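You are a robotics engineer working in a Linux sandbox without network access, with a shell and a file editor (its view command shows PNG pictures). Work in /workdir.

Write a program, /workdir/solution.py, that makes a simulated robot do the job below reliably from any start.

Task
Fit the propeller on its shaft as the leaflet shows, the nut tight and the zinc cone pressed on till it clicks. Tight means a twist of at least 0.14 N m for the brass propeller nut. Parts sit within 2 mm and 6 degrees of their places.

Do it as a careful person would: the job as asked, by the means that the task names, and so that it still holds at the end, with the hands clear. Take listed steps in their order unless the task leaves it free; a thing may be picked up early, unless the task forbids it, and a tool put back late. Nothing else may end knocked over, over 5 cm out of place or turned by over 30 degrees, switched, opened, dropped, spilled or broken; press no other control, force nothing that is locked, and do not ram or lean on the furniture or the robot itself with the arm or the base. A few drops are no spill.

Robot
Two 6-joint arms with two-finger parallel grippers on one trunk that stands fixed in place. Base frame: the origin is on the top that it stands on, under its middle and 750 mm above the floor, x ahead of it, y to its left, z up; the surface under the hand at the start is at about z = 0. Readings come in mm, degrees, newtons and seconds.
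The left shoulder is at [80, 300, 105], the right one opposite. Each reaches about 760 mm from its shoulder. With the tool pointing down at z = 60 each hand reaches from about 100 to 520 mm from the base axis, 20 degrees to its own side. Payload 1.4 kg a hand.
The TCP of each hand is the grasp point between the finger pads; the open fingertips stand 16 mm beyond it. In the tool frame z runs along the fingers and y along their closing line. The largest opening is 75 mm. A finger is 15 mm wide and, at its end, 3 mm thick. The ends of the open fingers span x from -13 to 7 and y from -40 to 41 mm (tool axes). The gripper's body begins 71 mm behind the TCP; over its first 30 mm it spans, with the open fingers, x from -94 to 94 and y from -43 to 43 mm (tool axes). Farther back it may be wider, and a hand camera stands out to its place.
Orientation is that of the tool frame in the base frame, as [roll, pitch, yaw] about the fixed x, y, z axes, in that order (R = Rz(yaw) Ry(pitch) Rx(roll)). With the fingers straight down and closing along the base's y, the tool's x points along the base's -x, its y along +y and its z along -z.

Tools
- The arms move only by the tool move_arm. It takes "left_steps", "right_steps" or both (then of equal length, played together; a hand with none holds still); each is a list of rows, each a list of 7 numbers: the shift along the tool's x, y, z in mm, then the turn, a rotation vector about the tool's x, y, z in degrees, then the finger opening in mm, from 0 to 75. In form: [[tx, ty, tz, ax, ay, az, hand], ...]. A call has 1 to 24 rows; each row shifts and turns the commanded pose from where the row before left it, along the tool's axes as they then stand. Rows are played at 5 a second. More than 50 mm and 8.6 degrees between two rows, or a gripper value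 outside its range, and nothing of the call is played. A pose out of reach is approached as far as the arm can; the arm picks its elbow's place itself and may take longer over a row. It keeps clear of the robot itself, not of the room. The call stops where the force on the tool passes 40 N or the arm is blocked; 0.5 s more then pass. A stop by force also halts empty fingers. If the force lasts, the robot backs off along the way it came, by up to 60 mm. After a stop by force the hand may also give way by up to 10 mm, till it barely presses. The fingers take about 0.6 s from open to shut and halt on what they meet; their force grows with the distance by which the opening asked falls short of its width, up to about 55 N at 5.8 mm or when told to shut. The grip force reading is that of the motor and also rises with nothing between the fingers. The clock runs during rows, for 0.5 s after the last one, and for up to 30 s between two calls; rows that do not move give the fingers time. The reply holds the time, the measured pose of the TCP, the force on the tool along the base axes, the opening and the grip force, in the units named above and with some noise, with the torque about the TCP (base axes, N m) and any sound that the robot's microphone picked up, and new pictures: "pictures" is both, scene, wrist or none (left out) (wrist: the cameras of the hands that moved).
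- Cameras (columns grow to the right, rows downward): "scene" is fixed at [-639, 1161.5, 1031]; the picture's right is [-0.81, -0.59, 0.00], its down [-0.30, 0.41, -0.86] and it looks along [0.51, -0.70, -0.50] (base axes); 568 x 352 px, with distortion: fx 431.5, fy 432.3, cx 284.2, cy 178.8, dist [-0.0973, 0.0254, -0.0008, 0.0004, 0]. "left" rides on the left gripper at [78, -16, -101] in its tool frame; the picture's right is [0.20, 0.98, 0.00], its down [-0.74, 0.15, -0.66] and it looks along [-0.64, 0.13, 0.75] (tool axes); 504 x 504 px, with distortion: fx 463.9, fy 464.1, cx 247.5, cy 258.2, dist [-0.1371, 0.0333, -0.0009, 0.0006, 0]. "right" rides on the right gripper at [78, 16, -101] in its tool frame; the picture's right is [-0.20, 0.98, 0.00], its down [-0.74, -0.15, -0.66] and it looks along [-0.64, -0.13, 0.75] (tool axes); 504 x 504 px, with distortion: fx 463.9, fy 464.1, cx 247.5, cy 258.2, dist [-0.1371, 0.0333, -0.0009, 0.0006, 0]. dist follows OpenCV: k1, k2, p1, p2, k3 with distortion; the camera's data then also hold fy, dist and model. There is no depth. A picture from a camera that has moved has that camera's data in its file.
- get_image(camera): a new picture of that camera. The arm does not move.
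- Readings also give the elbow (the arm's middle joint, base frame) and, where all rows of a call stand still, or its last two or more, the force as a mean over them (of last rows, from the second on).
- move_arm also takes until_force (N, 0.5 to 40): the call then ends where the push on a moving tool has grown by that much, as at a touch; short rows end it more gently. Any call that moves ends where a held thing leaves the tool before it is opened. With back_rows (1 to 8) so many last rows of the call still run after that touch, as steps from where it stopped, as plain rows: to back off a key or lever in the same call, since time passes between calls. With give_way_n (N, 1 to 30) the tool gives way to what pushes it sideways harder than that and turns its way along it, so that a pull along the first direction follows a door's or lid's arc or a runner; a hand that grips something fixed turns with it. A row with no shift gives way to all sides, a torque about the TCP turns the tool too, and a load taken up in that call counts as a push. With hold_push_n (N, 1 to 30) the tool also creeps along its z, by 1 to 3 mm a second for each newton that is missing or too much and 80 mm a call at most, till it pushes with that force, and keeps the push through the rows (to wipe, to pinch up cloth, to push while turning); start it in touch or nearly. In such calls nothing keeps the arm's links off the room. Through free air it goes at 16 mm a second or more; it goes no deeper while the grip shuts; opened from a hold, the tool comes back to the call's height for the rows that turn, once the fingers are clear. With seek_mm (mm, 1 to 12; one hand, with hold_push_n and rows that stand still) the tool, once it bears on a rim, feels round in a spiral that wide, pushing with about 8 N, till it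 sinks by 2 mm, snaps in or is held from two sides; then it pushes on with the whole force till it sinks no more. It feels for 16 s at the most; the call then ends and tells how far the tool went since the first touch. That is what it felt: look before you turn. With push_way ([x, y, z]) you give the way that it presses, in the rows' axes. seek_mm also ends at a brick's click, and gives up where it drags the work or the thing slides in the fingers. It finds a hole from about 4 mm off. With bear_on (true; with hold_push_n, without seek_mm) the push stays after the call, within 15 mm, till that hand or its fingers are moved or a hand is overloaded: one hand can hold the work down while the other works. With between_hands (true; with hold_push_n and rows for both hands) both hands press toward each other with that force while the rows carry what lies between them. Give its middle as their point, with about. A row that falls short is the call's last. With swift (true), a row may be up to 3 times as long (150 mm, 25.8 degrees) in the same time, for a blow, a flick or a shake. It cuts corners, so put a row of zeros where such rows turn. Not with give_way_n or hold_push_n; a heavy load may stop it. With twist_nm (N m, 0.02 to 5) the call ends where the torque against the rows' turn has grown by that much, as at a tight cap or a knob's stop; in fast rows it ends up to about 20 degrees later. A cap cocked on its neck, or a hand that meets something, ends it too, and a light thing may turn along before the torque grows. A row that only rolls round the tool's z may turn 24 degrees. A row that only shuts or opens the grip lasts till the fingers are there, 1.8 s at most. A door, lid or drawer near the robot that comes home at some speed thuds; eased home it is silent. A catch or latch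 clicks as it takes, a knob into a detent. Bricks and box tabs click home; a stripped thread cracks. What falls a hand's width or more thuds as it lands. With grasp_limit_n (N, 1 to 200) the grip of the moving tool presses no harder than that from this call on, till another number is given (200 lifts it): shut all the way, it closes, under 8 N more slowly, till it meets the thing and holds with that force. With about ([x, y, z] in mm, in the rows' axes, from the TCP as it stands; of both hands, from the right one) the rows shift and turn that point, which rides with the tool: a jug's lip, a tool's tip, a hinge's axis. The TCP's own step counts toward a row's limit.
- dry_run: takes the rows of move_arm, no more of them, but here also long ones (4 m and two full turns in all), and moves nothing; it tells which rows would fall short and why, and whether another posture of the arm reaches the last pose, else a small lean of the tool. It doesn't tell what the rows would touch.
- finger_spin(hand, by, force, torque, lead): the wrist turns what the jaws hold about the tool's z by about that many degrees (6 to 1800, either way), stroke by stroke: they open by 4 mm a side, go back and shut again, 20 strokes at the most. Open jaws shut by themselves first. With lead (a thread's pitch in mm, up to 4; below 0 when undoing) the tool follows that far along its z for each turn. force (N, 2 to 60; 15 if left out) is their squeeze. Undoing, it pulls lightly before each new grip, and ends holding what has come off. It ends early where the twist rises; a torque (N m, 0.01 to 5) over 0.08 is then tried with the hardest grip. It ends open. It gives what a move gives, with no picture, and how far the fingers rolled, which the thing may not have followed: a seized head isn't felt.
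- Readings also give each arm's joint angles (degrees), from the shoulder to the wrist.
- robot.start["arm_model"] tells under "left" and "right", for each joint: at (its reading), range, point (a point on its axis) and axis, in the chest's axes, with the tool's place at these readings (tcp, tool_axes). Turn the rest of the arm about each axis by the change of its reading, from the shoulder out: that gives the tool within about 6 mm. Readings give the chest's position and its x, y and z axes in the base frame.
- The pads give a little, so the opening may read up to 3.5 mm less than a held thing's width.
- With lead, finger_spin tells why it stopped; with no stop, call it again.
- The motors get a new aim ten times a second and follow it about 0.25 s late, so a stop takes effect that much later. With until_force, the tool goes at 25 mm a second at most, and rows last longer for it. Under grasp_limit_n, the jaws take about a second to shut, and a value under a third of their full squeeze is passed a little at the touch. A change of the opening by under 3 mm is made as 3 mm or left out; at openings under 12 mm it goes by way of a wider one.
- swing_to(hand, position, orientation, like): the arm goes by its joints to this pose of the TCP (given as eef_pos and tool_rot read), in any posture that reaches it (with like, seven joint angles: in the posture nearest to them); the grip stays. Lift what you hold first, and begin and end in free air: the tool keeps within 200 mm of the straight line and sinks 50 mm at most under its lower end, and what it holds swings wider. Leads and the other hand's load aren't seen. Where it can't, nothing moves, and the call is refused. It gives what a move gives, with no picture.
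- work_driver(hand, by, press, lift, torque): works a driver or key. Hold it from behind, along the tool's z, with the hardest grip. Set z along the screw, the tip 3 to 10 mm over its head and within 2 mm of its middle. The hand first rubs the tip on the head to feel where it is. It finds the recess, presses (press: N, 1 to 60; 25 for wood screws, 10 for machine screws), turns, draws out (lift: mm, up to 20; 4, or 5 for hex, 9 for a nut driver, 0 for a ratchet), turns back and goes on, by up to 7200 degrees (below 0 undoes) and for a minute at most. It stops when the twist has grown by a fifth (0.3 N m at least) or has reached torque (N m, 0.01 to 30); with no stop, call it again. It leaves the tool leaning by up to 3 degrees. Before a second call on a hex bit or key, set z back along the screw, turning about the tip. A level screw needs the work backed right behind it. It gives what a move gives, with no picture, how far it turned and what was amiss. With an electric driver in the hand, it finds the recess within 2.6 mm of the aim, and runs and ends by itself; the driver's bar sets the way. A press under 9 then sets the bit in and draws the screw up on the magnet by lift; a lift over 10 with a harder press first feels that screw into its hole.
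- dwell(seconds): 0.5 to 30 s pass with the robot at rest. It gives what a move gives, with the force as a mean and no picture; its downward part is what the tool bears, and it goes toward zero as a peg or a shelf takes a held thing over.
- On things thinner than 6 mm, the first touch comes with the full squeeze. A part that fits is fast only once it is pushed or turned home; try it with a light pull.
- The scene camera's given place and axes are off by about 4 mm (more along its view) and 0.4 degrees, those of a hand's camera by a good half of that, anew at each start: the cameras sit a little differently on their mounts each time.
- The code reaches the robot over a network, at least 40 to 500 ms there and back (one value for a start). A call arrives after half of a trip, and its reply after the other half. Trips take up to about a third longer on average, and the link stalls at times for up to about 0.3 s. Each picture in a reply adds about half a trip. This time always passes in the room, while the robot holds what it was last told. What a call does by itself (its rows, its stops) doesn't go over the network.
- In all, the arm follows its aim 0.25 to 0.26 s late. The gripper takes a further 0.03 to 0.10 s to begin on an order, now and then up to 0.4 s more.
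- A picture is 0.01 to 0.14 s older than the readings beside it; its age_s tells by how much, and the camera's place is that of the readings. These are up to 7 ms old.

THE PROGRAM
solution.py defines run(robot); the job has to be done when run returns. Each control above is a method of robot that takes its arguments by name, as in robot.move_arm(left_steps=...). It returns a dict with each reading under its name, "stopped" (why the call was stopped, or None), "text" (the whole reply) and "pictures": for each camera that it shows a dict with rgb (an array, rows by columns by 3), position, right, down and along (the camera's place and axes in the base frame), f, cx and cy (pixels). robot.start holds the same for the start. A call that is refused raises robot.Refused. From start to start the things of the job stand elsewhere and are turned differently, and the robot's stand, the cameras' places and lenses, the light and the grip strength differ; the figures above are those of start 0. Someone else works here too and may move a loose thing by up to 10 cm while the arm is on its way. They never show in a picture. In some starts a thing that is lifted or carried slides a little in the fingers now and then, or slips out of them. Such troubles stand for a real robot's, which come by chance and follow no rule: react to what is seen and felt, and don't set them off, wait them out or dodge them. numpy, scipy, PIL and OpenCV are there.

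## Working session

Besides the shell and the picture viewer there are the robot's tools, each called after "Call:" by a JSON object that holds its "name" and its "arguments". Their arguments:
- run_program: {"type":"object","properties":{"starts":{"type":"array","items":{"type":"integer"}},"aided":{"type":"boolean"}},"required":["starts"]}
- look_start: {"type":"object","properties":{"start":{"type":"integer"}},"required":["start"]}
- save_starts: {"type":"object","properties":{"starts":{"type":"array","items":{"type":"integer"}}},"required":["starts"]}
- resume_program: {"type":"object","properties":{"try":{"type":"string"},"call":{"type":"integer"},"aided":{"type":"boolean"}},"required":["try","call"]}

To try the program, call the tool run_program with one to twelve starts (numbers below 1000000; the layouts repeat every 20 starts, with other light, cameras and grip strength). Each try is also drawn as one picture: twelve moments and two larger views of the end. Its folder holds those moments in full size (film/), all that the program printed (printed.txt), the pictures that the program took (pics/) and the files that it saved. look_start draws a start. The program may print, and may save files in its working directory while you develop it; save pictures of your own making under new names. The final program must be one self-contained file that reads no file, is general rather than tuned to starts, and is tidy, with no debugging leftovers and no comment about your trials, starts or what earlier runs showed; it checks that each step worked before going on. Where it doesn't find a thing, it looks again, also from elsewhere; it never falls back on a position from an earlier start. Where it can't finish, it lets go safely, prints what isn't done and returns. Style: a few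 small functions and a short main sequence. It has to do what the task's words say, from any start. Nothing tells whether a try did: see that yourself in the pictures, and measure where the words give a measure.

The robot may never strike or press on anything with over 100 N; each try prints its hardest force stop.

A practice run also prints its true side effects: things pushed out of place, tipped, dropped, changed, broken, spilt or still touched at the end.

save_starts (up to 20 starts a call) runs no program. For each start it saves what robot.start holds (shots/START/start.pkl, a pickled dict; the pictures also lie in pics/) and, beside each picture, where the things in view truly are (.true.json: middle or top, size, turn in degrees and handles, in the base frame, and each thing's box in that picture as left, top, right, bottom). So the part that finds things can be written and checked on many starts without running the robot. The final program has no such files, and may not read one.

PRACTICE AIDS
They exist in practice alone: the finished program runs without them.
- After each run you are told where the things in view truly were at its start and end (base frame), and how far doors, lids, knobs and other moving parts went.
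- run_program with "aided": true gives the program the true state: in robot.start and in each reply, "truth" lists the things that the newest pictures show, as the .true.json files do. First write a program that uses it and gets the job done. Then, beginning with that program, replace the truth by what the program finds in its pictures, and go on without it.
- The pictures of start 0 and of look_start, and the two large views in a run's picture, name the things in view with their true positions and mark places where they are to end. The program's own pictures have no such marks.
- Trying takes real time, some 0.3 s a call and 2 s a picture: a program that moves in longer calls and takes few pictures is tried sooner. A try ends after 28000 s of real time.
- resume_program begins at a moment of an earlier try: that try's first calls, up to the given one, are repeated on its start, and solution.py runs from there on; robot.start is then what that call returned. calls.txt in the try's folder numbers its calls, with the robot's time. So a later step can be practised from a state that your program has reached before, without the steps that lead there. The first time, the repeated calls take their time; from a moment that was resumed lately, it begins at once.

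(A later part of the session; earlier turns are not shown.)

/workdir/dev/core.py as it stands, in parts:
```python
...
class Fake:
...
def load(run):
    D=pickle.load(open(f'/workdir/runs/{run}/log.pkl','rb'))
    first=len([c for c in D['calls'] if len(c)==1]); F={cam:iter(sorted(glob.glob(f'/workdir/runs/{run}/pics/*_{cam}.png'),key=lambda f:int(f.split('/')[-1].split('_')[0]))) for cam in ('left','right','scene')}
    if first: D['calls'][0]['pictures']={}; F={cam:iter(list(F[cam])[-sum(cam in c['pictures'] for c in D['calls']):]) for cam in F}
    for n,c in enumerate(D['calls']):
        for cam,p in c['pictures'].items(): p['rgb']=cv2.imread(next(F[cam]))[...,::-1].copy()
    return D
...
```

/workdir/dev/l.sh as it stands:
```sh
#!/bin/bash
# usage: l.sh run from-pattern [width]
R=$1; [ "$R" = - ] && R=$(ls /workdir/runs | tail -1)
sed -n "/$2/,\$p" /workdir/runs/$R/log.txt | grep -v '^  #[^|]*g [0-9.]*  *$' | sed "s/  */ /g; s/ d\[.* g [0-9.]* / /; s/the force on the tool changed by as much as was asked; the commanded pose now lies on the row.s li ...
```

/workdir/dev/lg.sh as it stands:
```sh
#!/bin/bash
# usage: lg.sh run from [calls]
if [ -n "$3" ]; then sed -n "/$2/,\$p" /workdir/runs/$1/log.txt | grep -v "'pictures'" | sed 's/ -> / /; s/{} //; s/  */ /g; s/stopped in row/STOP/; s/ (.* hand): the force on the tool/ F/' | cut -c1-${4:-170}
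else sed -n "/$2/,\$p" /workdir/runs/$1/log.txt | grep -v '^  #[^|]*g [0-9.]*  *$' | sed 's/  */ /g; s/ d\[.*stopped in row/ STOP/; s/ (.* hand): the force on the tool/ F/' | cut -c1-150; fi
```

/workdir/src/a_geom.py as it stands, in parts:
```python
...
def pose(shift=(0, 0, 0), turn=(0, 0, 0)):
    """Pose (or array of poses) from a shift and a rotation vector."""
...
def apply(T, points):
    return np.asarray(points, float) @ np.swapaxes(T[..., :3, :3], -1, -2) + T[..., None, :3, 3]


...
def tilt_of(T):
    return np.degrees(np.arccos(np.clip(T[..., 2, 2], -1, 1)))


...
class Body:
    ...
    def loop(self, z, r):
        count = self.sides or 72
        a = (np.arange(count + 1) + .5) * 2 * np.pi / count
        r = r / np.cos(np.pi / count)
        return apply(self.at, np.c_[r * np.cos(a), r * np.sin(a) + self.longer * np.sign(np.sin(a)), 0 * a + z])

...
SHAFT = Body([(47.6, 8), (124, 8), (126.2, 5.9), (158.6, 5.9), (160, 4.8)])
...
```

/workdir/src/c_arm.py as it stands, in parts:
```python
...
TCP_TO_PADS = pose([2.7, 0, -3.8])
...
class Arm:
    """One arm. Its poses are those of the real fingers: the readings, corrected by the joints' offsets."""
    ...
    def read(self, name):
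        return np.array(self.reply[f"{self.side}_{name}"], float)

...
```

```bash
cd /workdir && dev/l.sh 020_start14 '== spacer' 150 | grep -v '^ track \(nut\|cone\)' | head -130
```

```text
== spacer
 track spacer [ 443.2 -165.5 6.8] tilt 30 score 0.59
 track spacer [ 443. -165.6 7.1] tilt 30 score 0.60
 plan spacer seat_for 28 cost 2.7 ('pitch 40', array([ 23.7, 29.9, 90.1, 46.2, 4. , -11.2]))
 track spacer [ 442. -163.5 8.3] tilt 29 score 0.57
 track spacer [ 441.4 -165.4 9.5] tilt 28 score 0.51
 at grasp, miss [0.9 0.7 1.8]
 in hand spacer [-1.4 -0.3 2. 0.1 -0.5 0.1] score 0.62
 in hand spacer [ 1.5 0.3 -2.5 0.1 2. 0. ] score 0.48
 shaft [-0.5 -2.3 -0. ] score 0.48
 aim spacer [ -3.1 -2.7 171.2] yaw 40 true [ -1. -1. 170.] tilt 3 yaw -44.0
 in hand spacer [ 0.3 0.1 -0.5 -0. 0. 0.2] score 0.51
 shaft [-0.3 -2. -0.1] score 0.50
 aim spacer [ -0.8 -0.8 175.5] yaw 40 true [ 2. 1. 174.] tilt 0 yaw -44.0
 over [0, 0] [ 0.4 -1. 38.7] true [ 3. 1. 162.] tilt 0 yaw -44.0
 then [-0.5 -0.6 -8.5] true [ 3. 1. 150.] tilt 1 yaw -44.0
 #223 t431.0 r n12 STOP 12: FORCE
 height 3.0 of -0.5 true [ 3. 1. 126.] tilt 0 yaw -44.0
 shaft [ 0.1 -0.5 -1.2] score 0.37
 on shaft spacer [-0.2 -0.3 0.5 0.4 -0.5 -0.9] score 0.65 true [ 1. 0. 124.] tilt 0 yaw -45.0
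== lock washer
 track lock washer [ 280.9 -213.6 22.5] tilt 3 score 0.77
 track lock washer [ 280.9 -213.6 22.5] tilt 3 score 0.77
 plan lock washer seat_for 196 cost 1.5 ('pitch 30', array([ 20.6, -23.4, 146.3, 26.7, -4.5, -1.2]))
 track lock washer [ 282.5 -212.9 18.3] tilt 1 score 0.59
 track lock washer [ 282.8 -213.2 18. ] tilt 1 score 0.59
 at grasp, miss [-0.3 0.4 -0.2]
 in hand lock washer [-0.8 -0.8 0.6 1.1 0.4 -0.6] score 0.67
 #239 t453.7 r n11 heard: thud|STOP 5: the held thing left the tool; the commanded pose is now the measured one
!! TROUBLE STOP 5: the held thing left the tool; the commanded pose is now the measured one
 found lock washer [ 313.5 -258.9 13.9] tilt 3 score 0.80
 track lock washer [ 313.2 -258.9 13.5] tilt 3 score 0.83
 track lock washer [ 313.2 -258.9 13.5] tilt 3 score 0.83
 plan lock washer seat_for 0 cost inf 
 plan lock washer seat_for 0 cost inf 
 plan lock washer rest_for 88 cost 5.8 ('pitch 2', array([ 9.4, 9. , 117.2, 51.4, -2.9, -0.3]))
 track lock washer [ 313.2 -257.8 11.8] tilt 2 score 0.75
 track lock washer [ 313.5 -257.8 11. ] tilt 2 score 0.72
 at grasp, miss [-1.3 -0.2 -2.3]
 in hand lock washer [-0.6 -0.1 -1.7 0. 2.4 0.2] score 0.68
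 put down lock washer [ 333.2 -295. 10. ] tilt 0
 #256 t481.3 r n9 STOP 6: FORCE
 track lock washer [ 334.2 -294.2 12.9] tilt 3 score 0.82
 track lock washer [ 334.2 -294.2 12.9] tilt 3 score 0.82
 plan lock washer seat_for 0 cost inf 
 plan lock washer seat_for 0 cost inf 
 plan lock washer rest_for 97 cost 5.8 ('pitch 2', array([ 1.1, 12.7, 112.8, 52. , -2.8, 1.3]))
 track lock washer [ 334.7 -295.3 11.7] tilt 2 score 0.74
 track lock washer [ 334.8 -294.9 11. ] tilt 2 score 0.71
 at grasp, miss [ 0.6 -0.6 -0. ]
 in hand lock washer [ 0.2 0.7 -0.2 0.5 2.2 -0. ] score 0.65
 put down lock washer [ 333.2 -295. 14. ] tilt 15
 #272 t506.1 r n9 STOP 7: FORCE
 track lock washer [ 333.3 -295.5 13. ] tilt 3 score 0.82
 track lock washer [ 333.3 -295.5 13. ] tilt 3 score 0.82
 plan lock washer seat_for 0 cost inf 
 plan lock washer seat_for 0 cost inf 
 plan lock washer rest_for 97 cost 5.8 ('pitch 2', array([ 0.9, 12.5, 113. , 52. , -2.8, 1.2]))
 track lock washer [ 333.9 -296.5 11.9] tilt 2 score 0.73
 track lock washer [ 334. -295.8 11. ] tilt 2 score 0.72
 at grasp, miss [ 0.9 1.1 -0.3]
 in hand lock washer [ 0.6 -0.9 -0.9 0.9 2.6 -0.1] score 0.66
 put down lock washer [ 333.2 -295. 14. ] tilt 15
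 #288 t531.0 r n9 STOP 7: FORCE
 track lock washer [ 335.1 -297.3 13.2] tilt 3 score 0.81
 track lock washer [ 335.1 -297.3 13.2] tilt 3 score 0.81
 found nut [ 441.9 -300.3 16. ] tilt 36 score 0.34
 plan lock washer seat_for 0 cost inf 
 plan lock washer seat_for 0 cost inf 
 plan lock washer rest_for 96 cost 5.8 ('pitch 2', array([ 0.6, 12.9, 112.6, 52.1, -2.8, 0.7]))
 track lock washer [ 335.8 -297.6 12. ] tilt 2 score 0.75
 track lock washer [ 335.9 -296.2 11.2] tilt 2 score 0.70
 at grasp, miss [-0.1 0.3 -1.6]
!! TROUBLE the lock washer was not gripped
 found lock washer [ 335.2 -292.4 11.8] tilt 2 score 0.76
 found nut [ 445. -299.5 13.7] tilt 35 score 0.41
 track lock washer [ 334.5 -291.2 12.7] tilt 3 score 0.82
 track lock washer [ 334.5 -291.2 12.7] tilt 3 score 0.82
 found nut [ 444.5 -298.2 14. ] tilt 35 score 0.37
 plan lock washer seat_for 0 cost inf 
 plan lock washer seat_for 0 cost inf 
 plan lock washer rest_for 96 cost 5.9 ('pitch 2', array([ 2.4, 12.8, 112.8, 52. , -3. , -3.2]))
 track lock washer [ 334.9 -291.5 11.6] tilt 2 score 0.74
 track lock washer [ 335.2 -290.8 11.2] tilt 2 score 0.70
 at grasp, miss [-0.5 -0.3 0.6]
 in hand lock washer [-0.1 0.3 -0.4 1.7 2.9 -0.1] score 0.66
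 put down lock washer [ 333.2 -295. 14. ] tilt 15
 #319 t578.1 r n9 STOP 7: FORCE
 track lock washer [ 336. -295.4 13. ] tilt 3 score 0.81
 track lock washer [ 335.9 -295.4 13. ] tilt 3 score 0.81
 found nut [ 442. -298.9 15.6] tilt 36 score 0.34
 plan lock washer seat_for 0 cost inf 
 plan lock washer seat_for 0 cost inf 
 plan lock washer rest_for 97 cost 5.8 ('pitch 2', array([ 0.8, 13.1, 112.4, 52.1, -2.8, 2.1]))
 track lock washer [ 337. -295.7 11.8] tilt 2 score 0.73
 track lock washer [ 337. -295.2 11. ] tilt 2 score 0.70
 at grasp, miss [0.4 0.5 0.4]
 in hand lock washer [-0.4 -0.4 -0.4 0.4 2.6 0. ] score 0.65
 put down lock washer [ 333.2 -295. 14. ] tilt 15
 #336 t603.9 r n8 STOP 6: FORCE
 track lock washer [ 334.4 -293.7 12.8] tilt 3 score 0.82
 track lock washer [ 334.4 -293.7 12.9] tilt 3 score 0.82
 found nut [ 443.8 -298.4 14.5] tilt 35 score 0.37
 plan lock washer seat_for 0 cost inf 
 plan lock washer seat_for 0 cost inf 
 plan lock washer rest_for 96 cost 5.8 ('pitch 2', array([ 1.3, 12.8, 112.8, 52. , -2.8, 0.6]))
 track lock washer [ 334.8 -292.9 12. ] tilt 2 score 0.73
 track lock washer [ 335.1 -293.1 11. ] tilt 2 score 0.72
 at grasp, miss [-0.4 -0.2 0.3]
 in hand lock washer [-0.4 0.2 -0.1 0.5 2.4 -0.1] score 0.65
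 put down lock washer [ 333.2 -295. 14. ] tilt 15
 #352 t628.8 r n8 STOP 6: FORCE
 track lock washer [ 333.2 -295.2 12.7] tilt 3 score 0.82
 track lock washer [ 333.2 -295.2 12.8] tilt 3 score 0.82
 found nut [ 441.5 -300. 15.6] tilt 34 score 0.43
 plan lock washer seat_for 0 cost inf 
 plan lock washer seat_for 0 cost inf 
 plan lock washer rest_for 96 cost 5.8 ('pitch 2', array([ 1. , 12.5, 113.1, 52. , -2.8, 0.7]))
 track lock washer [ 333.9 -294.3 11.9] tilt 2 score 0.76
 track lock washer [ 334. -294.1 11.2] tilt 2 score 0.70
 at grasp, miss [0.6 0.2 0.1]
 in hand lock washer [-0.2 -0.1 -0.4 1.1 2.4 0. ] score 0.66
 put down lock washer [ 333.2 -295. 14. ] tilt 15
 #369 t654.7 r n8 STOP 7: FORCE
!! TROUBLE the lock washer could not be taken well
 found lock washer [ 334.1 -298. 12. ] tilt 2 score 0.74
 found nut [ 445.2 -299.1 13.3] tilt 34 score 0.39
 track lock washer [ 333.4 -298.6 12.7] tilt 3 score 0.82
 track lock washer [ 333.4 -298.6 12.8] tilt 3 score 0.82
 plan lock washer seat_for 0 cost inf 
```

```bash
cd /workdir && dev/l.sh 020_start2 'stroke 16' 150 | grep -v '^ track' | head -50; grep -n -A4 -B3 'heard: thud' runs/020_start14/log.txt | cut -c1-400 | head -20
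```

```text
 stroke 16 turned 59 M [-20. -12. 9.] F [-2.2 1.2 5.8] true [ 0. 0. 141.] tilt 0 yaw 107.0
 stroke 17 turned 59 M [ 33. -15. 9.] F [-3. -3.8 -0.3] true [ 0. 0. 141.] tilt 0 yaw 48.0
 shaft [ 0.1 -1.1 -0.4] score 0.41
 on shaft nut [-0.1 -2.4 7.7 0.6 0. 0.9] score 0.69 true [ 0. 0. 141.] tilt 0 yaw 48.0
 stroke 18 turned 59 M [ 6. -28. 9.] F [-3.3 -2.1 1.1] true [ 0. 0. 141.] tilt 0 yaw -11.0
 stroke 19 turned 59 M [-27. 6. 4.] F [-1.1 -0.6 0.8] true [ 0. 0. 141.] tilt 0 yaw -70.0
 stroke 20 turned 59 M [-28. 21. 8.] F [-0.2 0.7 6.1] true [ 0. 0. 140.] tilt 0 yaw -128.0
 shaft [ 0.3 -1.1 -0.9] score 0.38
 on shaft nut [-0.2 -2.5 6.9 0.8 0.2 0.7] score 0.63 true [ 0. 0. 140.] tilt 0 yaw -128.0
 stroke 21 turned 58 M [-34. -12. 6.] F [-1.3 0.6 2. ] true [ 0. 0. 140.] tilt 0 yaw 173.0
 stroke 22 turned 59 M [ 6. -3. 7.] F [-0.6 -1.2 4. ] true [ 0. 0. 140.] tilt 0 yaw 114.0
 stroke 23 turned 59 M [ 1. -1. 9.] F [-0.8 -1.5 0.5] true [ 0. 0. 139.] tilt 0 yaw 55.0
 shaft [ 0.5 -1.1 -0.6] score 0.37
 on shaft nut [-0.3 -2.6 6. 0.6 -0.1 1.1] score 0.64 true [ 0. 0. 139.] tilt 0 yaw 55.0
 stroke 24 turned 58 M [-32. -21. 6.] F [-1.4 0. 3. ] true [ 0. 0. 139.] tilt 0 yaw -3.0
 stroke 25 turned 59 M [-7. -2. 5.] F [-3.2 -2.4 8.3] true [ 0. 0. 139.] tilt 0 yaw -62.0
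 stroke 26 turned 59 M [ -3. -10. 7.] F [-2. -2.3 0.9] true [ 0. 0. 139.] tilt 0 yaw -121.0
 shaft [ 0.6 -1.8 -0.5] score 0.35
 on shaft nut [ 0.1 -1.6 4.4 -0.2 -0.9 0.1] score 0.67 true [ 0. 0. 139.] tilt 0 yaw -121.0
 stroke 27 turned 59 M [-28. -9. 8.] F [-1.7 0. 4.4] true [ 0. 0. 138.] tilt 0 yaw -180.0
 stroke 28 turned 59 M [-31. 7. 10.] F [-0.7 0.5 4.1] true [ 0. 0. 138.] tilt 0 yaw 121.0
 stroke 29 turned 59 M [-13. -14. 5.] F [-3.8 -4.2 8.2] true [ 0. 0. 138.] tilt 0 yaw 63.0
 shaft [ 1. -1.8 -0.4] score 0.35
 on shaft nut [-0.1 -0.3 3.2 0.8 0.2 7.8] score 0.33 true [ 0. 0. 138.] tilt 0 yaw 90.0
!! FAILED Traceback (most recent call last):
 File "solution.py", line 1438, in run
 bench = Bench(robot); assemble(bench); log('== DONE', time.process_time())
 ~~~~~~~~^^^^^^^
 File "solution.py", line 1382, in assemble
 tighten(bench, part)
 ~~~~~~~^^^^^^^^^^^^^
 File "solution.py", line 1354, in tighten
 raise Trouble("the nut was not gripped by its flats")
<run_path>.Trouble: the nut was not gripped by its flats

371-  #237 t450.8 r n4 d[-28.7   3.3 -49.5  -0.    0.    0. ] w0 {} -> [280.4, -206.3, 89.9] F [0.1, 0.9, -1.3] M [0.02, -0.07, -0.01] w 30.7 g 50.0  
372-  #238 t451.8 r n1 d[0. 0. 0. 0. 0. 0.] w0 {'pictures': 'wrist'} -> [280.5, -206.2, 90.0] F [-0.1, -0.1, -0.5] M [-0.02, -0.03, -0.02] w 30.7 g 49.7  
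373-   in hand lock washer [-0.8 -0.8  0.6  1.1  0.4 -0.6] score 0.67
374:  #239 t453.7 r n11 d[-157.4  113.4  -49.2   -6.3   -0.1   -7.1] w0 {} -> [342.9, -223.3, 152.4] F [-1.2, -1.4, -1.9] M [0.0, -0.04, 0.04] w 0.0 g 38.3 heard: thud|stopped in row 5 (right hand): the held thing left the tool; the commanded pose is now the measured one {'heard': 'thud', 'stopped in row 5 (right hand)': 'the held thing left the tool; the commanded pose is now the measured one'}
375-!! TROUBLE stopped in row 5 (right hand): the held thing left the tool; the commanded pose is now the measured one
376-  #240 t455.0 r n1 d[0. 0. 0. 0. 0. 0.] w48 {} -> [343.1, -223.4, 152.5] F [-0.2, 0.2, 0.0] M [-0.02, 0.02, -0.02] w 47.7 g 0.2  
377-  #241 t458.8 r n14 d[ 36.8 -22.8 -22.2  -0.4  24.   30.2] w75 {} -> [259.8, -224.5, 147.7] F [0.1, -0.7, 1.3] M [0.03, -0.01, -0.04] w 74.6 g 0.1  
378-  #242 t459.7 r n1 d[0. 0. 0. 0. 0. 0.] w75 {'pictures': 'wrist'} -> [259.7, -224.6, 147.7] F [-0.5, 0.1, 0.4] M [-0.01, 0.01, -0.04] w 74.6 g 0.1  
```

View /workdir/runs/020_start2/film.png

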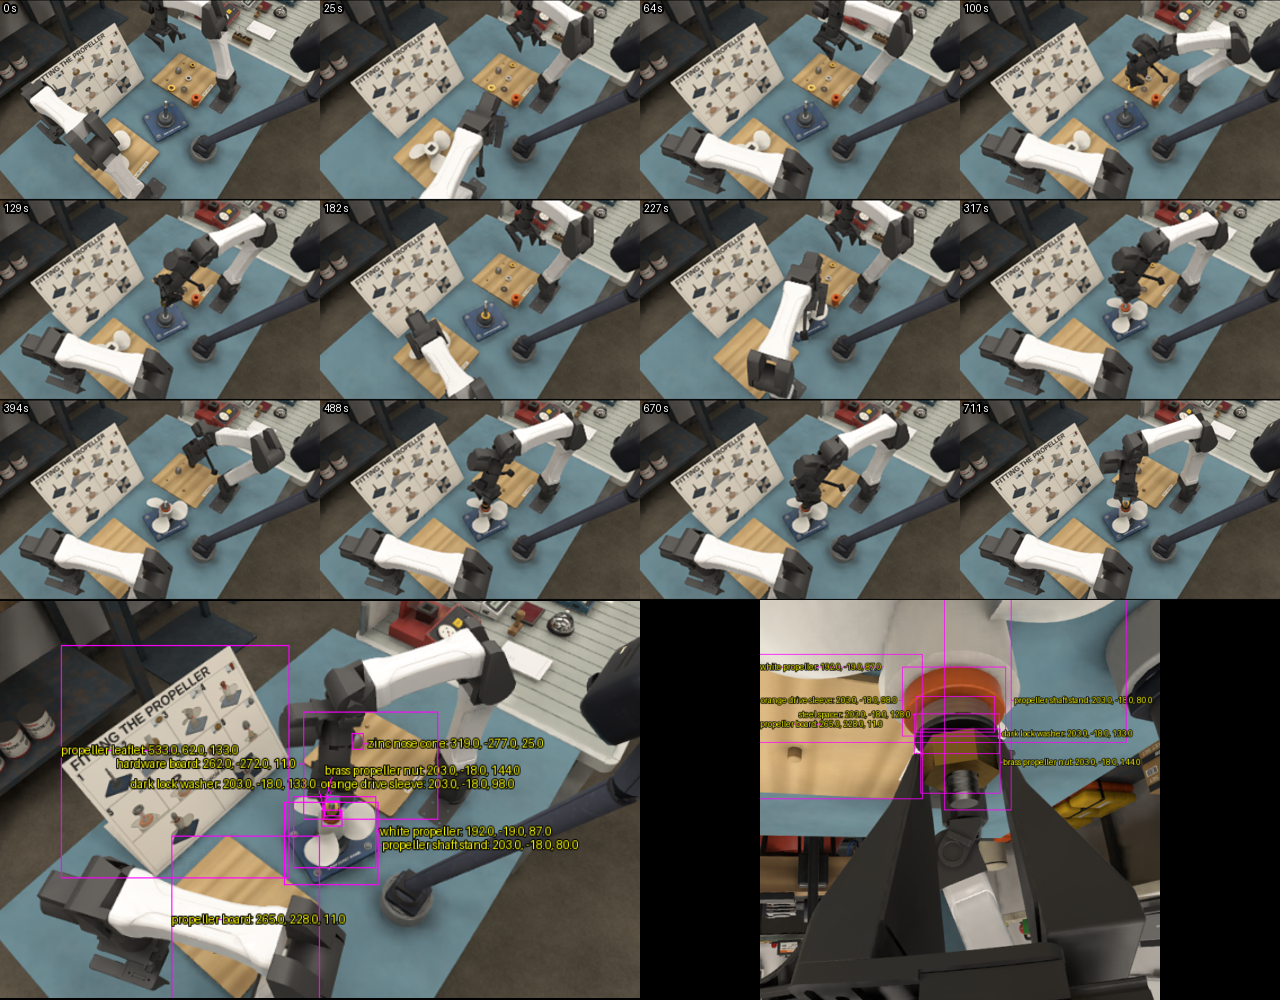

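```bash
cd /workdir && dev/lg.sh 020_start2 'stroke 27' 1 200 | head -24; python3 dev/see.py 020_start2 374,364,354 500 100,100,404,404
```

```text
 stroke 27 turned 59 M [-28. -9. 8.] F [-1.7 0. 4.4] true [ 0. 0. 138.] tilt 0 yaw -180.0
 #366 t688.2 r n1 d[0. 0. 0. 0. 0. 0.] w41 [201.4, -21.6, 160.8] F [-0.1, -0.3, 0.6] M [0.01, -0.05, -0.03] w 40.9 g 0.1 
 #367 t690.8 r n9 d[ -3.8 -4.2 2. -29. -1.3 -51.8] w41 [210.4, -17.2, 159.4] F [-2.0, -1.9, -1.8] M [0.0, -0.02, -0.01] w 40.9 g 0.1 
 #368 t692.1 r n1 d[0. 0. 0. 0. 0. 0.] w0 [206.5, -18.8, 159.3] F [-2.4, -0.5, 0.3] M [-0.04, -0.06, -0.05] w 24.2 g 57.5 
 #369 t694.7 r n9 d[ 1.4 2.1 -0.7 29.5 0.8 50.3] w0 {'twist_nm': 0.4} [202.7, -20.3, 158.7] F [-0.7, 0.5, 4.1] M [-0.31, 0.07, 0.1] w 24.2 g 57.9 
 stroke 28 turned 59 M [-31. 7. 10.] F [-0.7 0.5 4.1] true [ 0. 0. 138.] tilt 0 yaw 121.0
 #370 t696.3 r n1 d[0. 0. 0. 0. 0. 0.] w41 [202.3, -20.2, 158.8] F [-0.4, -0.2, 0.0] M [0.02, 0.0, 0.04] w 41.1 g 0.0 
 #371 t698.9 r n9 d[ -3.2 -4.1 -0.3 -29. -1.3 -51.8] w41 [212.4, -17.6, 161.3] F [-0.7, -0.4, -1.3] M [-0.03, 0.03, -0.03] w 41.1 g 0.0 
 #372 t700.1 r n1 d[0. 0. 0. 0. 0. 0.] w0 [207.4, -20.3, 160.9] F [-2.5, -0.7, 0.7] M [-0.13, 0.03, -0.01] w 24.2 g 57.8 
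 #373 t702.7 r n9 d[ 0.8 2.1 1.8 28.9 0.8 50.6] w0 {'twist_nm': 0.4} [202.3, -21.7, 159.7] F [-3.8, -4.2, 8.2] M [-0.13, -0.14, 0.05] w 24.0 g 58.5 
 stroke 29 turned 59 M [-13. -14. 5.] F [-3.8 -4.2 8.2] true [ 0. 0. 138.] tilt 0 yaw 63.0
 #374 t704.4 r n1 d[0. 0. 0. 0. 0. 0.] w41 [202.1, -21.5, 160.2] F [0.0, 0.1, 0.4] M [0.01, -0.01, 0.01] w 40.9 g 0.1 
 #375 t707.0 r n9 d[ -3.4 -3.8 1.8 -29.1 -1.4 -51.8] w41 [211.0, -15.1, 160.2] F [-2.4, -1.1, -1.4] M [0.04, 0.03, -0.03] w 41.1 g 0.3 
 shaft [ 1. -1.8 -0.4] score 0.35
 on shaft nut [-0.1 -0.3 3.2 0.8 0.2 7.8] score 0.33 true [ 0. 0. 138.] tilt 0 yaw 90.0
 #377 t709.6 r n2 d[-0.4 5.5 0.1 -1.7 -0.2 -0.8] w41 [209.6, -17.9, 159.7] F [-0.6, 0.3, -0.7] M [0.02, 0.01, -0.04] w 40.9 g 0.1 
 #378 t710.8 r n1 d[0. 0. 0. 0. 0. 0.] w0 [206.6, -19.5, 159.3] F [0.6, 0.8, 2.1] M [-0.01, 0.07, 0.01] w 27.7 g 57.7 
!! FAILED Traceback (most recent call last):
 File "solution.py", line 1438, in run
 bench = Bench(robot); assemble(bench); log('== DONE', time.process_time())
 ~~~~~~~~^^^^^^^
 File "solution.py", line 1382, in assemble
 tighten(bench, part)
 ~~~~~~~^^^^^^^^^^^^^
```

View /workdir/pics/m.png

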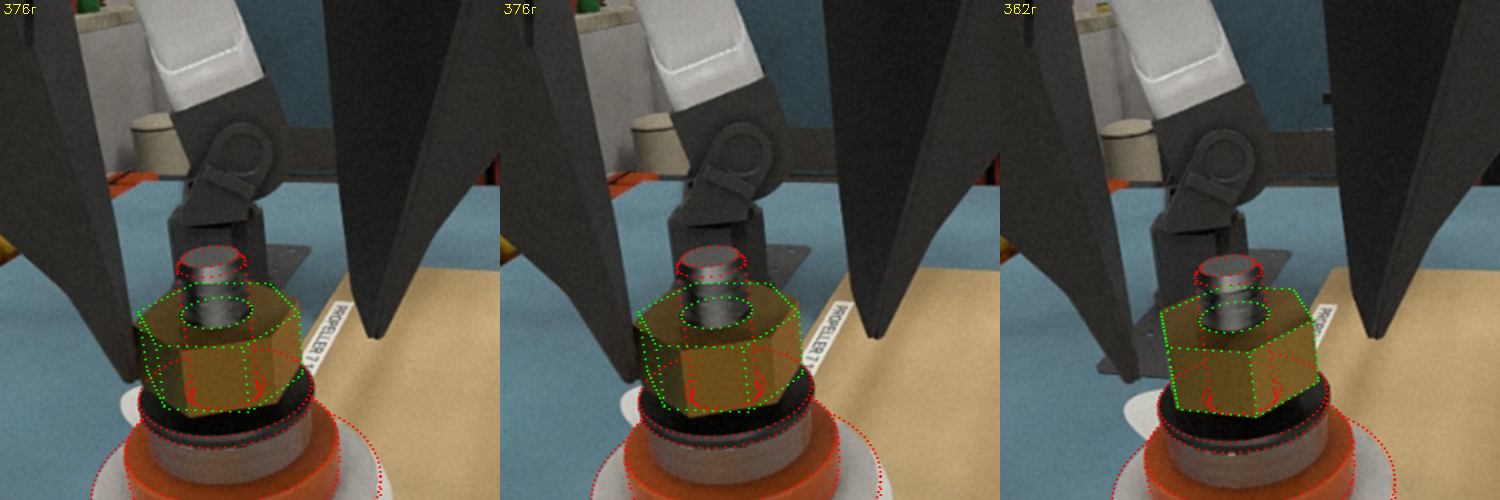

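```bash
cd /workdir && dev/lg.sh 020_start2 '#63 ' 1 175 | head -26 | sed 's/F changed.*//'; python3 dev/see.py 020_start2 60,81 600 50,50,454,454
```

```text
 #63 t126.2 r n4 d[-0.3 0.7 -0.2 0. 0.1 -0. ] w0 [203.8, -17.5, 183.1] F [0.0, 0.9, 0.3] M [-0.04, 0.0, -0.02] w 35.9 g 58.5 
 over [0, 0] [ 0.1 -0.1 112.7] true [ 1. 2. 161.5] tilt 1 yaw 47.0
 #64 t129.2 r n11 d[7.3 0. 8.2 0. 0. 0. ] w0 {'until_force': 5} [203.4, -18.7, 172.9] F [0.0, 1.8, 0.3] M [-0.03, 0.0, -0.04] w 35.9 g 58.0 
 then [-0.4 -1.5 -7.5] true [ 1. 1. 151.5] tilt 1 yaw 47.0
 #65 t132.6 r n24 d[38.9 0.1 44.2 -0. 0. -0. ] w0 {'until_force': 6} [202.6, -17.7, 146.3] F [-0.3, -0.2, 1.8] M [-0.03, 0.0, 0.01] w 35.6 g 57.8 STOP 13 
 height 75.8 of -0.0 true [ 1. 1. 125.5] tilt 1 yaw 47.0
 #66 t136.2 r n18 d[ 3.3 0. 3.8 -0. 0. -0. ] w0 {'until_force': 12} [201.7, -19.6, 143.9] F [0.8, 0.6, -0.5] M [-0.05, -0.02, -0.01] w 35.6 g 58.3 STOP 14 
 #67 t141.8 r n24 d[39.2 -0.4 44.5 0. 0. 0. ] w0 {'until_force': 6} [201.7, -19.2, 85.3] F [0.5, 0.6, 0.8] M [-0.04, 0.03, -0.02] w 35.6 g 58.3 
 #68 t143.4 r n6 d[ 9.8 -0.1 11.1 0. -0. 0. ] w0 {'until_force': 6} [201.4, -18.8, 80.4] F [-1.2, -3.2, 5.0] M [0.24, -0.14, 0.03] w 35.6 g 58.2 STOP 4 
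 height 10.0 of -0.0 true [ 0. -1. 59.5] tilt 1 yaw 47.0
 #69 t145.7 r n18 d[ 3.3 -0.1 3.8 -0. 0. -0. ] w0 {'until_force': 12} [201.2, -18.9, 80.5] F [-0.6, 0.3, 2.3] M [-0.02, 0.0, -0.04] w 35.6 g 57.7 STOP 7 
 #70 t146.9 r n5 d[ 7.1 -0.2 8. -0. 0. -0. ] w0 {'until_force': 6} [200.9, -18.3, 80.6] F [-0.2, -1.2, 1.6] M [-0.01, -0.01, 0.0] w 35.6 g 58.1 STOP 2 
 height 10.2 of -0.0 true [ 0. 0. 59.5] tilt 1 yaw 48.0
 #71 t149.2 r n18 d[ 3.3 -0.1 3.8 -0. 0. -0. ] w0 {'until_force': 12} [201.6, -19.4, 79.3] F [-7.5, -11.4, 5.5] M [1.51, -0.83, -0.01] w 35.6 g 58.4 STOP 7 
 #72 t150.4 r n4 d[ 6.3 -0.2 7.1 -0. -0. -0. ] w0 {'until_force': 6} [201.6, -19.3, 79.6] F [-7.3, -11.0, 4.6] M [1.59, -0.92, -0.02] w 35.9 g 57.8 STOP 2 
 height 9.2 of -0.0 true [-1. -1. 59.5] tilt 1 yaw 48.0
 #73 t152.6 r n18 d[ 3.3 -0.1 3.8 -0. -0. -0. ] w0 {'until_force': 12} [201.2, -19.3, 79.8] F [-1.6, -3.0, 1.7] M [0.48, -0.29, -0.01] w 35.6 g 57.8 STOP 7 
 #74 t153.9 r n4 d[ 6.6 -0.2 7.5 -0. 0. -0. ] w0 {'until_force': 6} [200.7, -18.8, 80.3] F [-0.7, -0.9, -0.7] M [0.02, -0.02, 0.01] w 35.6 g 58.0 STOP 2 
 height 9.9 of -0.0 true [ 0. -1. 59.5] tilt 1 yaw 48.0
 #75 t156.2 r n18 d[ 3.3 -0.1 3.8 -0. 0. -0. ] w0 {'until_force': 12} [201.2, -19.2, 79.9] F [-4.4, -3.7, 3.7] M [0.45, -0.49, -0.04] w 35.9 g 58.1 STOP 7 
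 #76 t157.3 r n5 d[ 6.6 -0.3 7.6 -0. -0. -0. ] w0 {'until_force': 6} [201.0, -19.1, 80.0] F [-2.7, -4.1, 1.7] M [0.52, -0.44, -0.01] w 35.9 g 58.3 STOP 2 
 height 9.6 of -0.0 true [-1. -1. 59.5] tilt 1 yaw 48.0
 #77 t159.4 r n18 d[ 3.3 -0.1 3.8 -0. 0. -0. ] w0 {'until_force': 12} [201.1, -19.1, 80.3] F [-0.8, -0.3, 0.3] M [0.05, -0.15, 0.01] w 35.9 g 58.0 STOP 6 
 #78 t160.6 r n1 d[0. 0. 0. 0. 0. 0.] w54 [201.1, -19.1, 80.4] F [0.2, -0.1, -0.1] M [-0.03, -0.01, 0.0] w 53.7 g 0.1 
 #79 t163.0 r n8 d[-78.3 3. -89.1 -0. 0. -0. ] w54 [200.5, -20.2, 198.3] F [-1.2, -0.7, -1.9] M [0.06, -0.01, 0.01] w 53.7 g 0.0 
 #80 t164.8 r n5 d[ 57.6 14.6 -30.6 0.5 31.6 0.8] w75 [159.6, -72.0, 198.8] F [0.0, -1.1, -0.3] M [0.02, 0.0, 0.04] w 74.8 g 0.1 
```

View /workdir/pics/m.png

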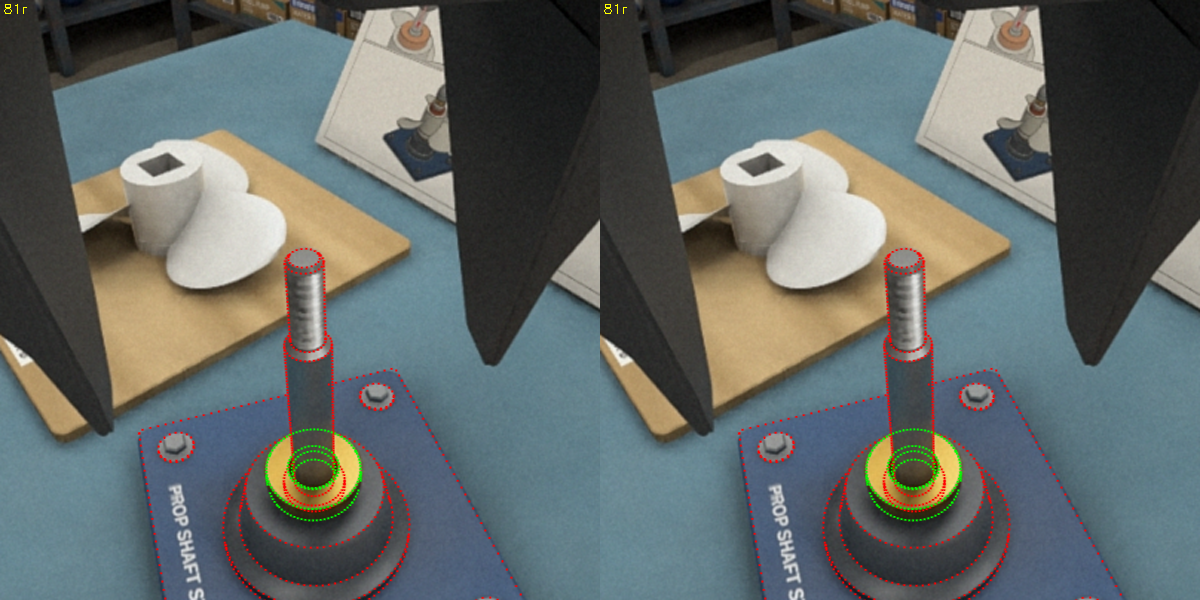

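```bash
cd /workdir && dev/l.sh 020_start14 . 150 | sed '/== spacer/,$d' | grep -v '^ track\|^ in hand\|^ shaft' | head -90
```

```text
== thrust washer
 plan thrust washer seat_for 215 cost 1.5 ('pitch 40', array([ 18.6, -12.8, 145.7, 6.7, -5. , -1. ]))
 at grasp, miss [-1.2 -1.2 0.1]
 aim thrust washer [ 0.9 1.1 175.7] yaw 50 true [ 3. 3. 174.5] tilt 0 yaw 35.0
 aim thrust washer [ -1.9 -0.6 172.3] yaw 50 true [ 0. 2. 171.5] tilt 1 yaw 35.0
 over [0, 0] [ 0.8 -0. 112.1] true [ 2. 3. 161.5] tilt 1 yaw 36.0
 then [ -0.4 -0.1 -10.1] true [ 1. 3. 148.5] tilt 1 yaw 36.0
 #65 t133.5 r n24 STOP 12: FORCE
 height 74.8 of -0.1 true [ 1. 2. 124.5] tilt 1 yaw 36.0
 #67 t143.6 r n24 STOP 24: FORCE
 height 13.3 of -0.1 true [ 1. 0. 62.5] tilt 1 yaw 36.0
 #68 t146.1 r n18 STOP 9: FORCE
 #69 t147.3 r n6 STOP 2: FORCE
 height 12.7 of -0.1 true [ 0. 1. 62.5] tilt 1 yaw 36.0
 #70 t149.5 r n18 STOP 7: FORCE
 #71 t150.7 r n5 STOP 2: FORCE
 height 11.9 of -0.1 true [ 0. 0. 61.5] tilt 1 yaw 36.0
 #72 t152.9 r n18 STOP 7: FORCE
 #73 t154.1 r n6 STOP 2: FORCE
 height 12.1 of -0.1 true [ 0. 0. 61.5] tilt 1 yaw 36.0
 #74 t156.4 r n18 STOP 7: FORCE
 #75 t157.5 r n6 STOP 2: FORCE
 height 12.0 of -0.1 true [ 0. 0. 61.5] tilt 1 yaw 36.0
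 #76 t159.7 r n18 STOP 7: FORCE
 on shaft thrust washer [ 0.3 0.4 -1.3 -1.9 0.2 -0.3] score 0.77 true [ 0. 0. 50.5] tilt 0 yaw 37.0
== propeller
 plan propeller seat_for 264 cost 1.2 ('pitch 30', array([-15.5, -14.6, 133.3, 32.6, -1.5, -4.4]))
 at grasp, miss [-0.1 0.2 1.5]
 aim propeller [ -1. -0.1 171. ] yaw -50 true [ -9. -4. 170.] tilt 1 yaw -130.0
 aim propeller [ 0.1 -1.4 175.3] yaw -50 true [ -9. -5. 175.] tilt 0 yaw -130.0
 over [0, 0] [ -1.3 -0. 101.4] true [-10. -4. 160.] tilt 0 yaw -130.0
 then [-0. -0.8 -9.3] true [-10. -5. 150.] tilt 0 yaw -130.0
 #104 t207.7 l n24 STOP 13: FORCE
 height 62.4 of -0.3 true [-11. -2. 121.] tilt 1 yaw -130.0
 height 0.9 of -0.3 true [-11. -2. 60.] tilt 1 yaw -130.0
 on shaft propeller [-0.1 -0.3 -1.4 -0. 0. -0.3] score 0.72 true [-11. -2. 59.] tilt 0 yaw -130.0
== sleeve
 plan sleeve seat_for 0 cost inf 
 plan sleeve seat_for 0 cost inf 
 plan sleeve rest_for 77 cost 12.8 ('pitch 92', array([-18.6, 44.9, 63.1, 57.1, -14.1, 5.3]))
 at grasp, miss [0.1 0.4 0.5]
 put down sleeve [ 333.2 -295. 26.7] tilt 79
 #126 t252.2 r n9 STOP 9: FORCE
 found sleeve [ 331.1 -298.1 20.2] tilt 78 score 0.46
 found nut [ 445.2 -298.4 13.8] tilt 35 score 0.36
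 plan sleeve seat_for 15 cost 4.2 ('pitch 50', array([-28.9, 17.4, 115.6, 59. , -27.6, 60.6]))
 at grasp, miss [-0.6 -0.5 0.9]
 aim sleeve [ -1.1 1.9 177. ] yaw 49 true [ -1. 2. 172.5] tilt 2 yaw -133.0
 aim sleeve [ 2.9 1.7 172.5] yaw 51 true [ 5. 4. 168.5] tilt 9 yaw -132.0
 over [0, 0] [-0.1 -0.4 92.3] true [ 3. 1. 158.5] tilt 10 yaw -131.0
 then [ 1.2 -1. -8.4] true [ 4. 1. 146.5] tilt 10 yaw -131.0
 #154 t303.5 r n24 STOP 11: FORCE
 height 60.8 of -0.4 true [ 3. 0. 127.5] tilt 9 yaw -131.0
 #156 t309.1 r n24 STOP 3: FORCE
 height 59.7 of -0.4 true [ 3. 0. 126.5] tilt 9 yaw -131.0
 #157 t313.0 r n18 STOP 16: FORCE
 #158 t314.4 r n24 STOP 3: FORCE
 height 59.7 of -0.4 true [ 3. 0. 126.5] tilt 9 yaw -136.0
 #160 t320.1 r n24 STOP 3: FORCE
 height 58.7 of -0.4 true [ 3. 1. 125.5] tilt 8 yaw -136.0
 #162 t325.8 r n24 STOP 3: FORCE
 height 57.4 of -0.4 true [ 2. 1. 124.5] tilt 7 yaw -136.0
 #164 t331.5 r n23 STOP 2: FORCE
 height 54.6 of -0.4 true [ 2. 1. 120.5] tilt 6 yaw -136.0
 on shaft sleeve [ 0.1 0.3 -0.6 -1.2 1.2 0.3] score 0.12 true [ 0. 1. 110.5] tilt 2 yaw -129.0
 on shaft sleeve [-1.2 -0.6 41.9 -2.4 -1. -0.1] score 0.59 true [ 0. 1. 110.5] tilt 2 yaw -129.0
 plan sleeve seat_for 143 cost 1.4 ('pitch 35', array([ 45.7, -5.1, 102. , 47.7, -4.8, -1.3]))
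 at grasp, miss [ 1.2 0.5 -1.6]
 aim sleeve [ -2. 0.4 173.3] yaw 51 true [ -1. 3. 171.5] tilt 3 yaw -127.0
 aim sleeve [ -1.1 0.5 173.9] yaw 51 true [ 0. 2. 171.5] tilt 2 yaw -127.0
 over [0, 0] [-0. -0.2 91.9] true [ 2. 1. 160.5] tilt 2 yaw -127.0
 then [-0.7 -1.3 -9. ] true [ 1. 0. 148.5] tilt 2 yaw -127.0
 #193 t380.6 r n9 STOP 8: FORCE
 height 8.8 of -0.0 true [ 0. 0. 77.5] tilt 2 yaw -127.0
 #195 t386.4 r n2 STOP 2: FORCE
 height 2.5 of -0.0 true [ 0. 0. 71.5] tilt 1 yaw -127.0
 on shaft sleeve [-0.8 0.2 1.5 -0.4 -1.6 -2. ] score 0.59 true [ 0. 0. 71.5] tilt 0 yaw -127.0
```

```bash
cd /workdir && cat > dev/v1.py <<'E'
exec(open('/workdir/dev/core.py').read())
for run,ns in (('020_start2',(68,69,70,71,74)),('020_start14',(67,68,70,72))):
    D=load(run); st=D['states'][0]; arm=Arm(Fake(D['calls'][0]),'right'); arm.offsets=st['arms'][1][0]
    S=st['poses'][0]; rim=apply(S,SHAFT.loop(160,4.8)); rim2=apply(S,SHAFT.loop(158.6,5.9)); rim=np.vstack([rim,rim2])
    for n in ns:
        arm.reply=D['calls'][n]; H=arm.pose()@inv(TCP_TO_PADS); p=apply(inv(H),rim); print(run,n,p[p[:,2].argmin()],p.mean(0),180-tilt_of(H))
E
python3 dev/v1.py; python3 - <<'E'
import cv2
im=cv2.imread('/workdir/runs/020_start2/film/'+sorted(__import__('os').listdir('/workdir/runs/020_start2/film'))[4]); print(im.shape)
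E
ls runs/020_start2/film
```

```text
020_start2 68 [-55.46  -0.17 -63.53] [-58.65   0.1  -59.79] 41.33301154623683
020_start2 69 [-55.52   0.02 -63.36] [-58.72   0.28 -59.62] 41.32785726438951
020_start2 70 [-55.39  -0.51 -63.37] [-58.57  -0.26 -59.61] 41.52782543892363
020_start2 71 [-56.51   1.06 -64.1 ] [-59.7    1.31 -60.35] 41.32171464405016
020_start2 74 [-55.77   0.08 -63.45] [-58.96   0.33 -59.71] 41.32560802001379
020_start14 67 [-50.98  -1.01 -63.18] [-54.28  -1.09 -59.55] 39.472682001120404
020_start14 68 [-51.84  -2.35 -63.39] [-55.13  -2.46 -59.76] 39.67459388247366
020_start14 70 [-52.97  -2.35 -63.66] [-56.25  -2.45 -60.02] 39.68197885373141
020_start14 72 [-52.57  -1.15 -63.09] [-55.86  -1.26 -59.46] 39.672877775204086
(400, 640, 3)
00_0s.png
01_25s.png
02_64s.png
03_100s.png
04_129s.png
05_182s.png
06_227s.png
07_317s.png
08_394s.png
09_488s.png
10_670s.png
11_711s.png
```

```bash
cd /workdir && grep -n "in hand sleeve" -B1 runs/020_start14/log.txt | cut -c1-110 | grep -v '^--' | sed 's/ d\[.*//' ; python3 dev/see.py 020_start14 143,146,148,179 380 90,100,414,504
```

```text
175-  #122 t243.5 r n1
176:   in hand sleeve [-0.1 -0.2  0.4 -0.7 -1.3  0.4] score 0.44
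211-  #141 t277.8 r n1
212:   in hand sleeve [-0.5  0.4 -0.3 -0.5  0.2 -0.3] score 0.33
216-  #145 t287.0 r n1
217:   in hand sleeve [ 2.6  0.7 -7.9  1.9 -8.8  1.4] score 0.33
221-  #147 t289.6 r n1
222:   in hand sleeve [-0.1 -0.1  0.6 -0.1  0.5  0.1] score 0.26
275-  #180 t356.7 r n1
276:   in hand sleeve [-0.7  0.4  0.7  1.8 -1.8 -0.3] score 0.50
279-  #183 t359.9 r n1
280:   in hand sleeve [ 0.5  0.3 -0.3  0.2  0.8 -0.2] score 0.62
284-  #185 t362.2 r n1
285:   in hand sleeve [ 0.   0.  -0.1  0.  -0.1 -0. ] score 0.61
```

View /workdir/pics/m.png

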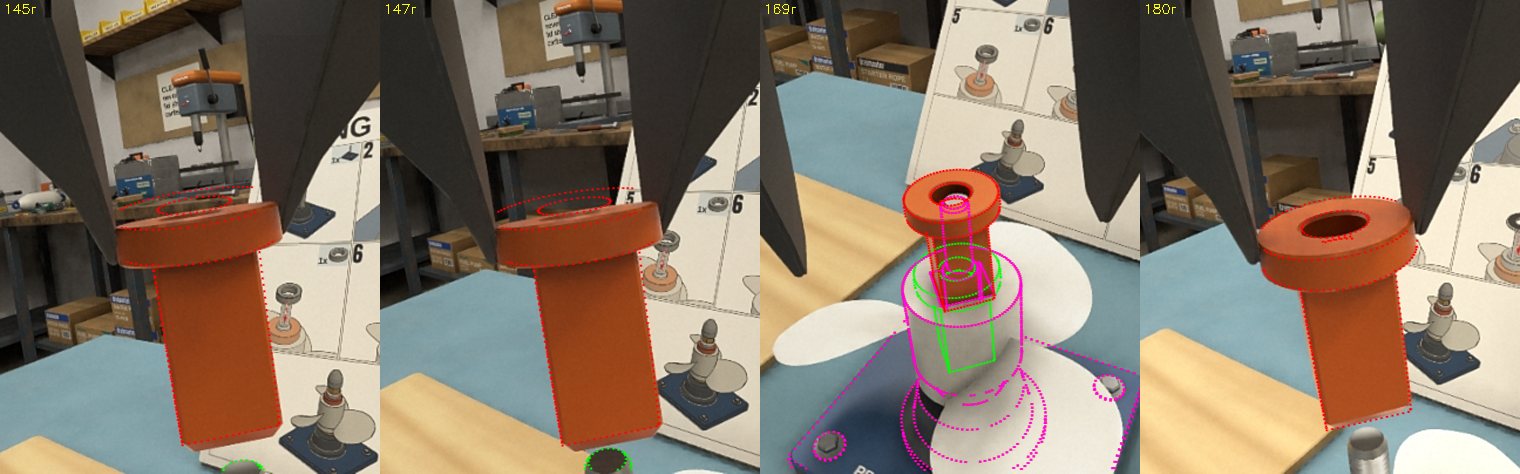

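```bash
cd /workdir && python3 dev/see.py 020_start14 122,141,183 510 140,200,364,504 raw; cp pics/m.png pics/m1.png; grep -n "in hand sleeve\|track sleeve" -B1 runs/020_start2/log.txt | grep '#' | cut -c1-30 | tr '\n' ' '; python3 dev/see.py 020_start2 121,126,130 510 140,200,364,504; python3 -c "
import cv2,numpy as np
cv2.imwrite('/workdir/pics/m.png',np.vstack([cv2.imread('/workdir/pics/m1.png'),cv2.imread('/workdir/pics/m.png')]))"
```

```text
161-  #115 t235.2 r n1 d[0. 0. 167-  #118 t241.6 r n1 d[0. 0. 170-  #120 t244.1 r n1 d[0. 0. 176-  #124 t251.2 r n1 d[0. 0. 180-  #127 t255.7 r n1 d[0. 0. 185-  #129 t258.2 r n1 d[0. 0. 
```

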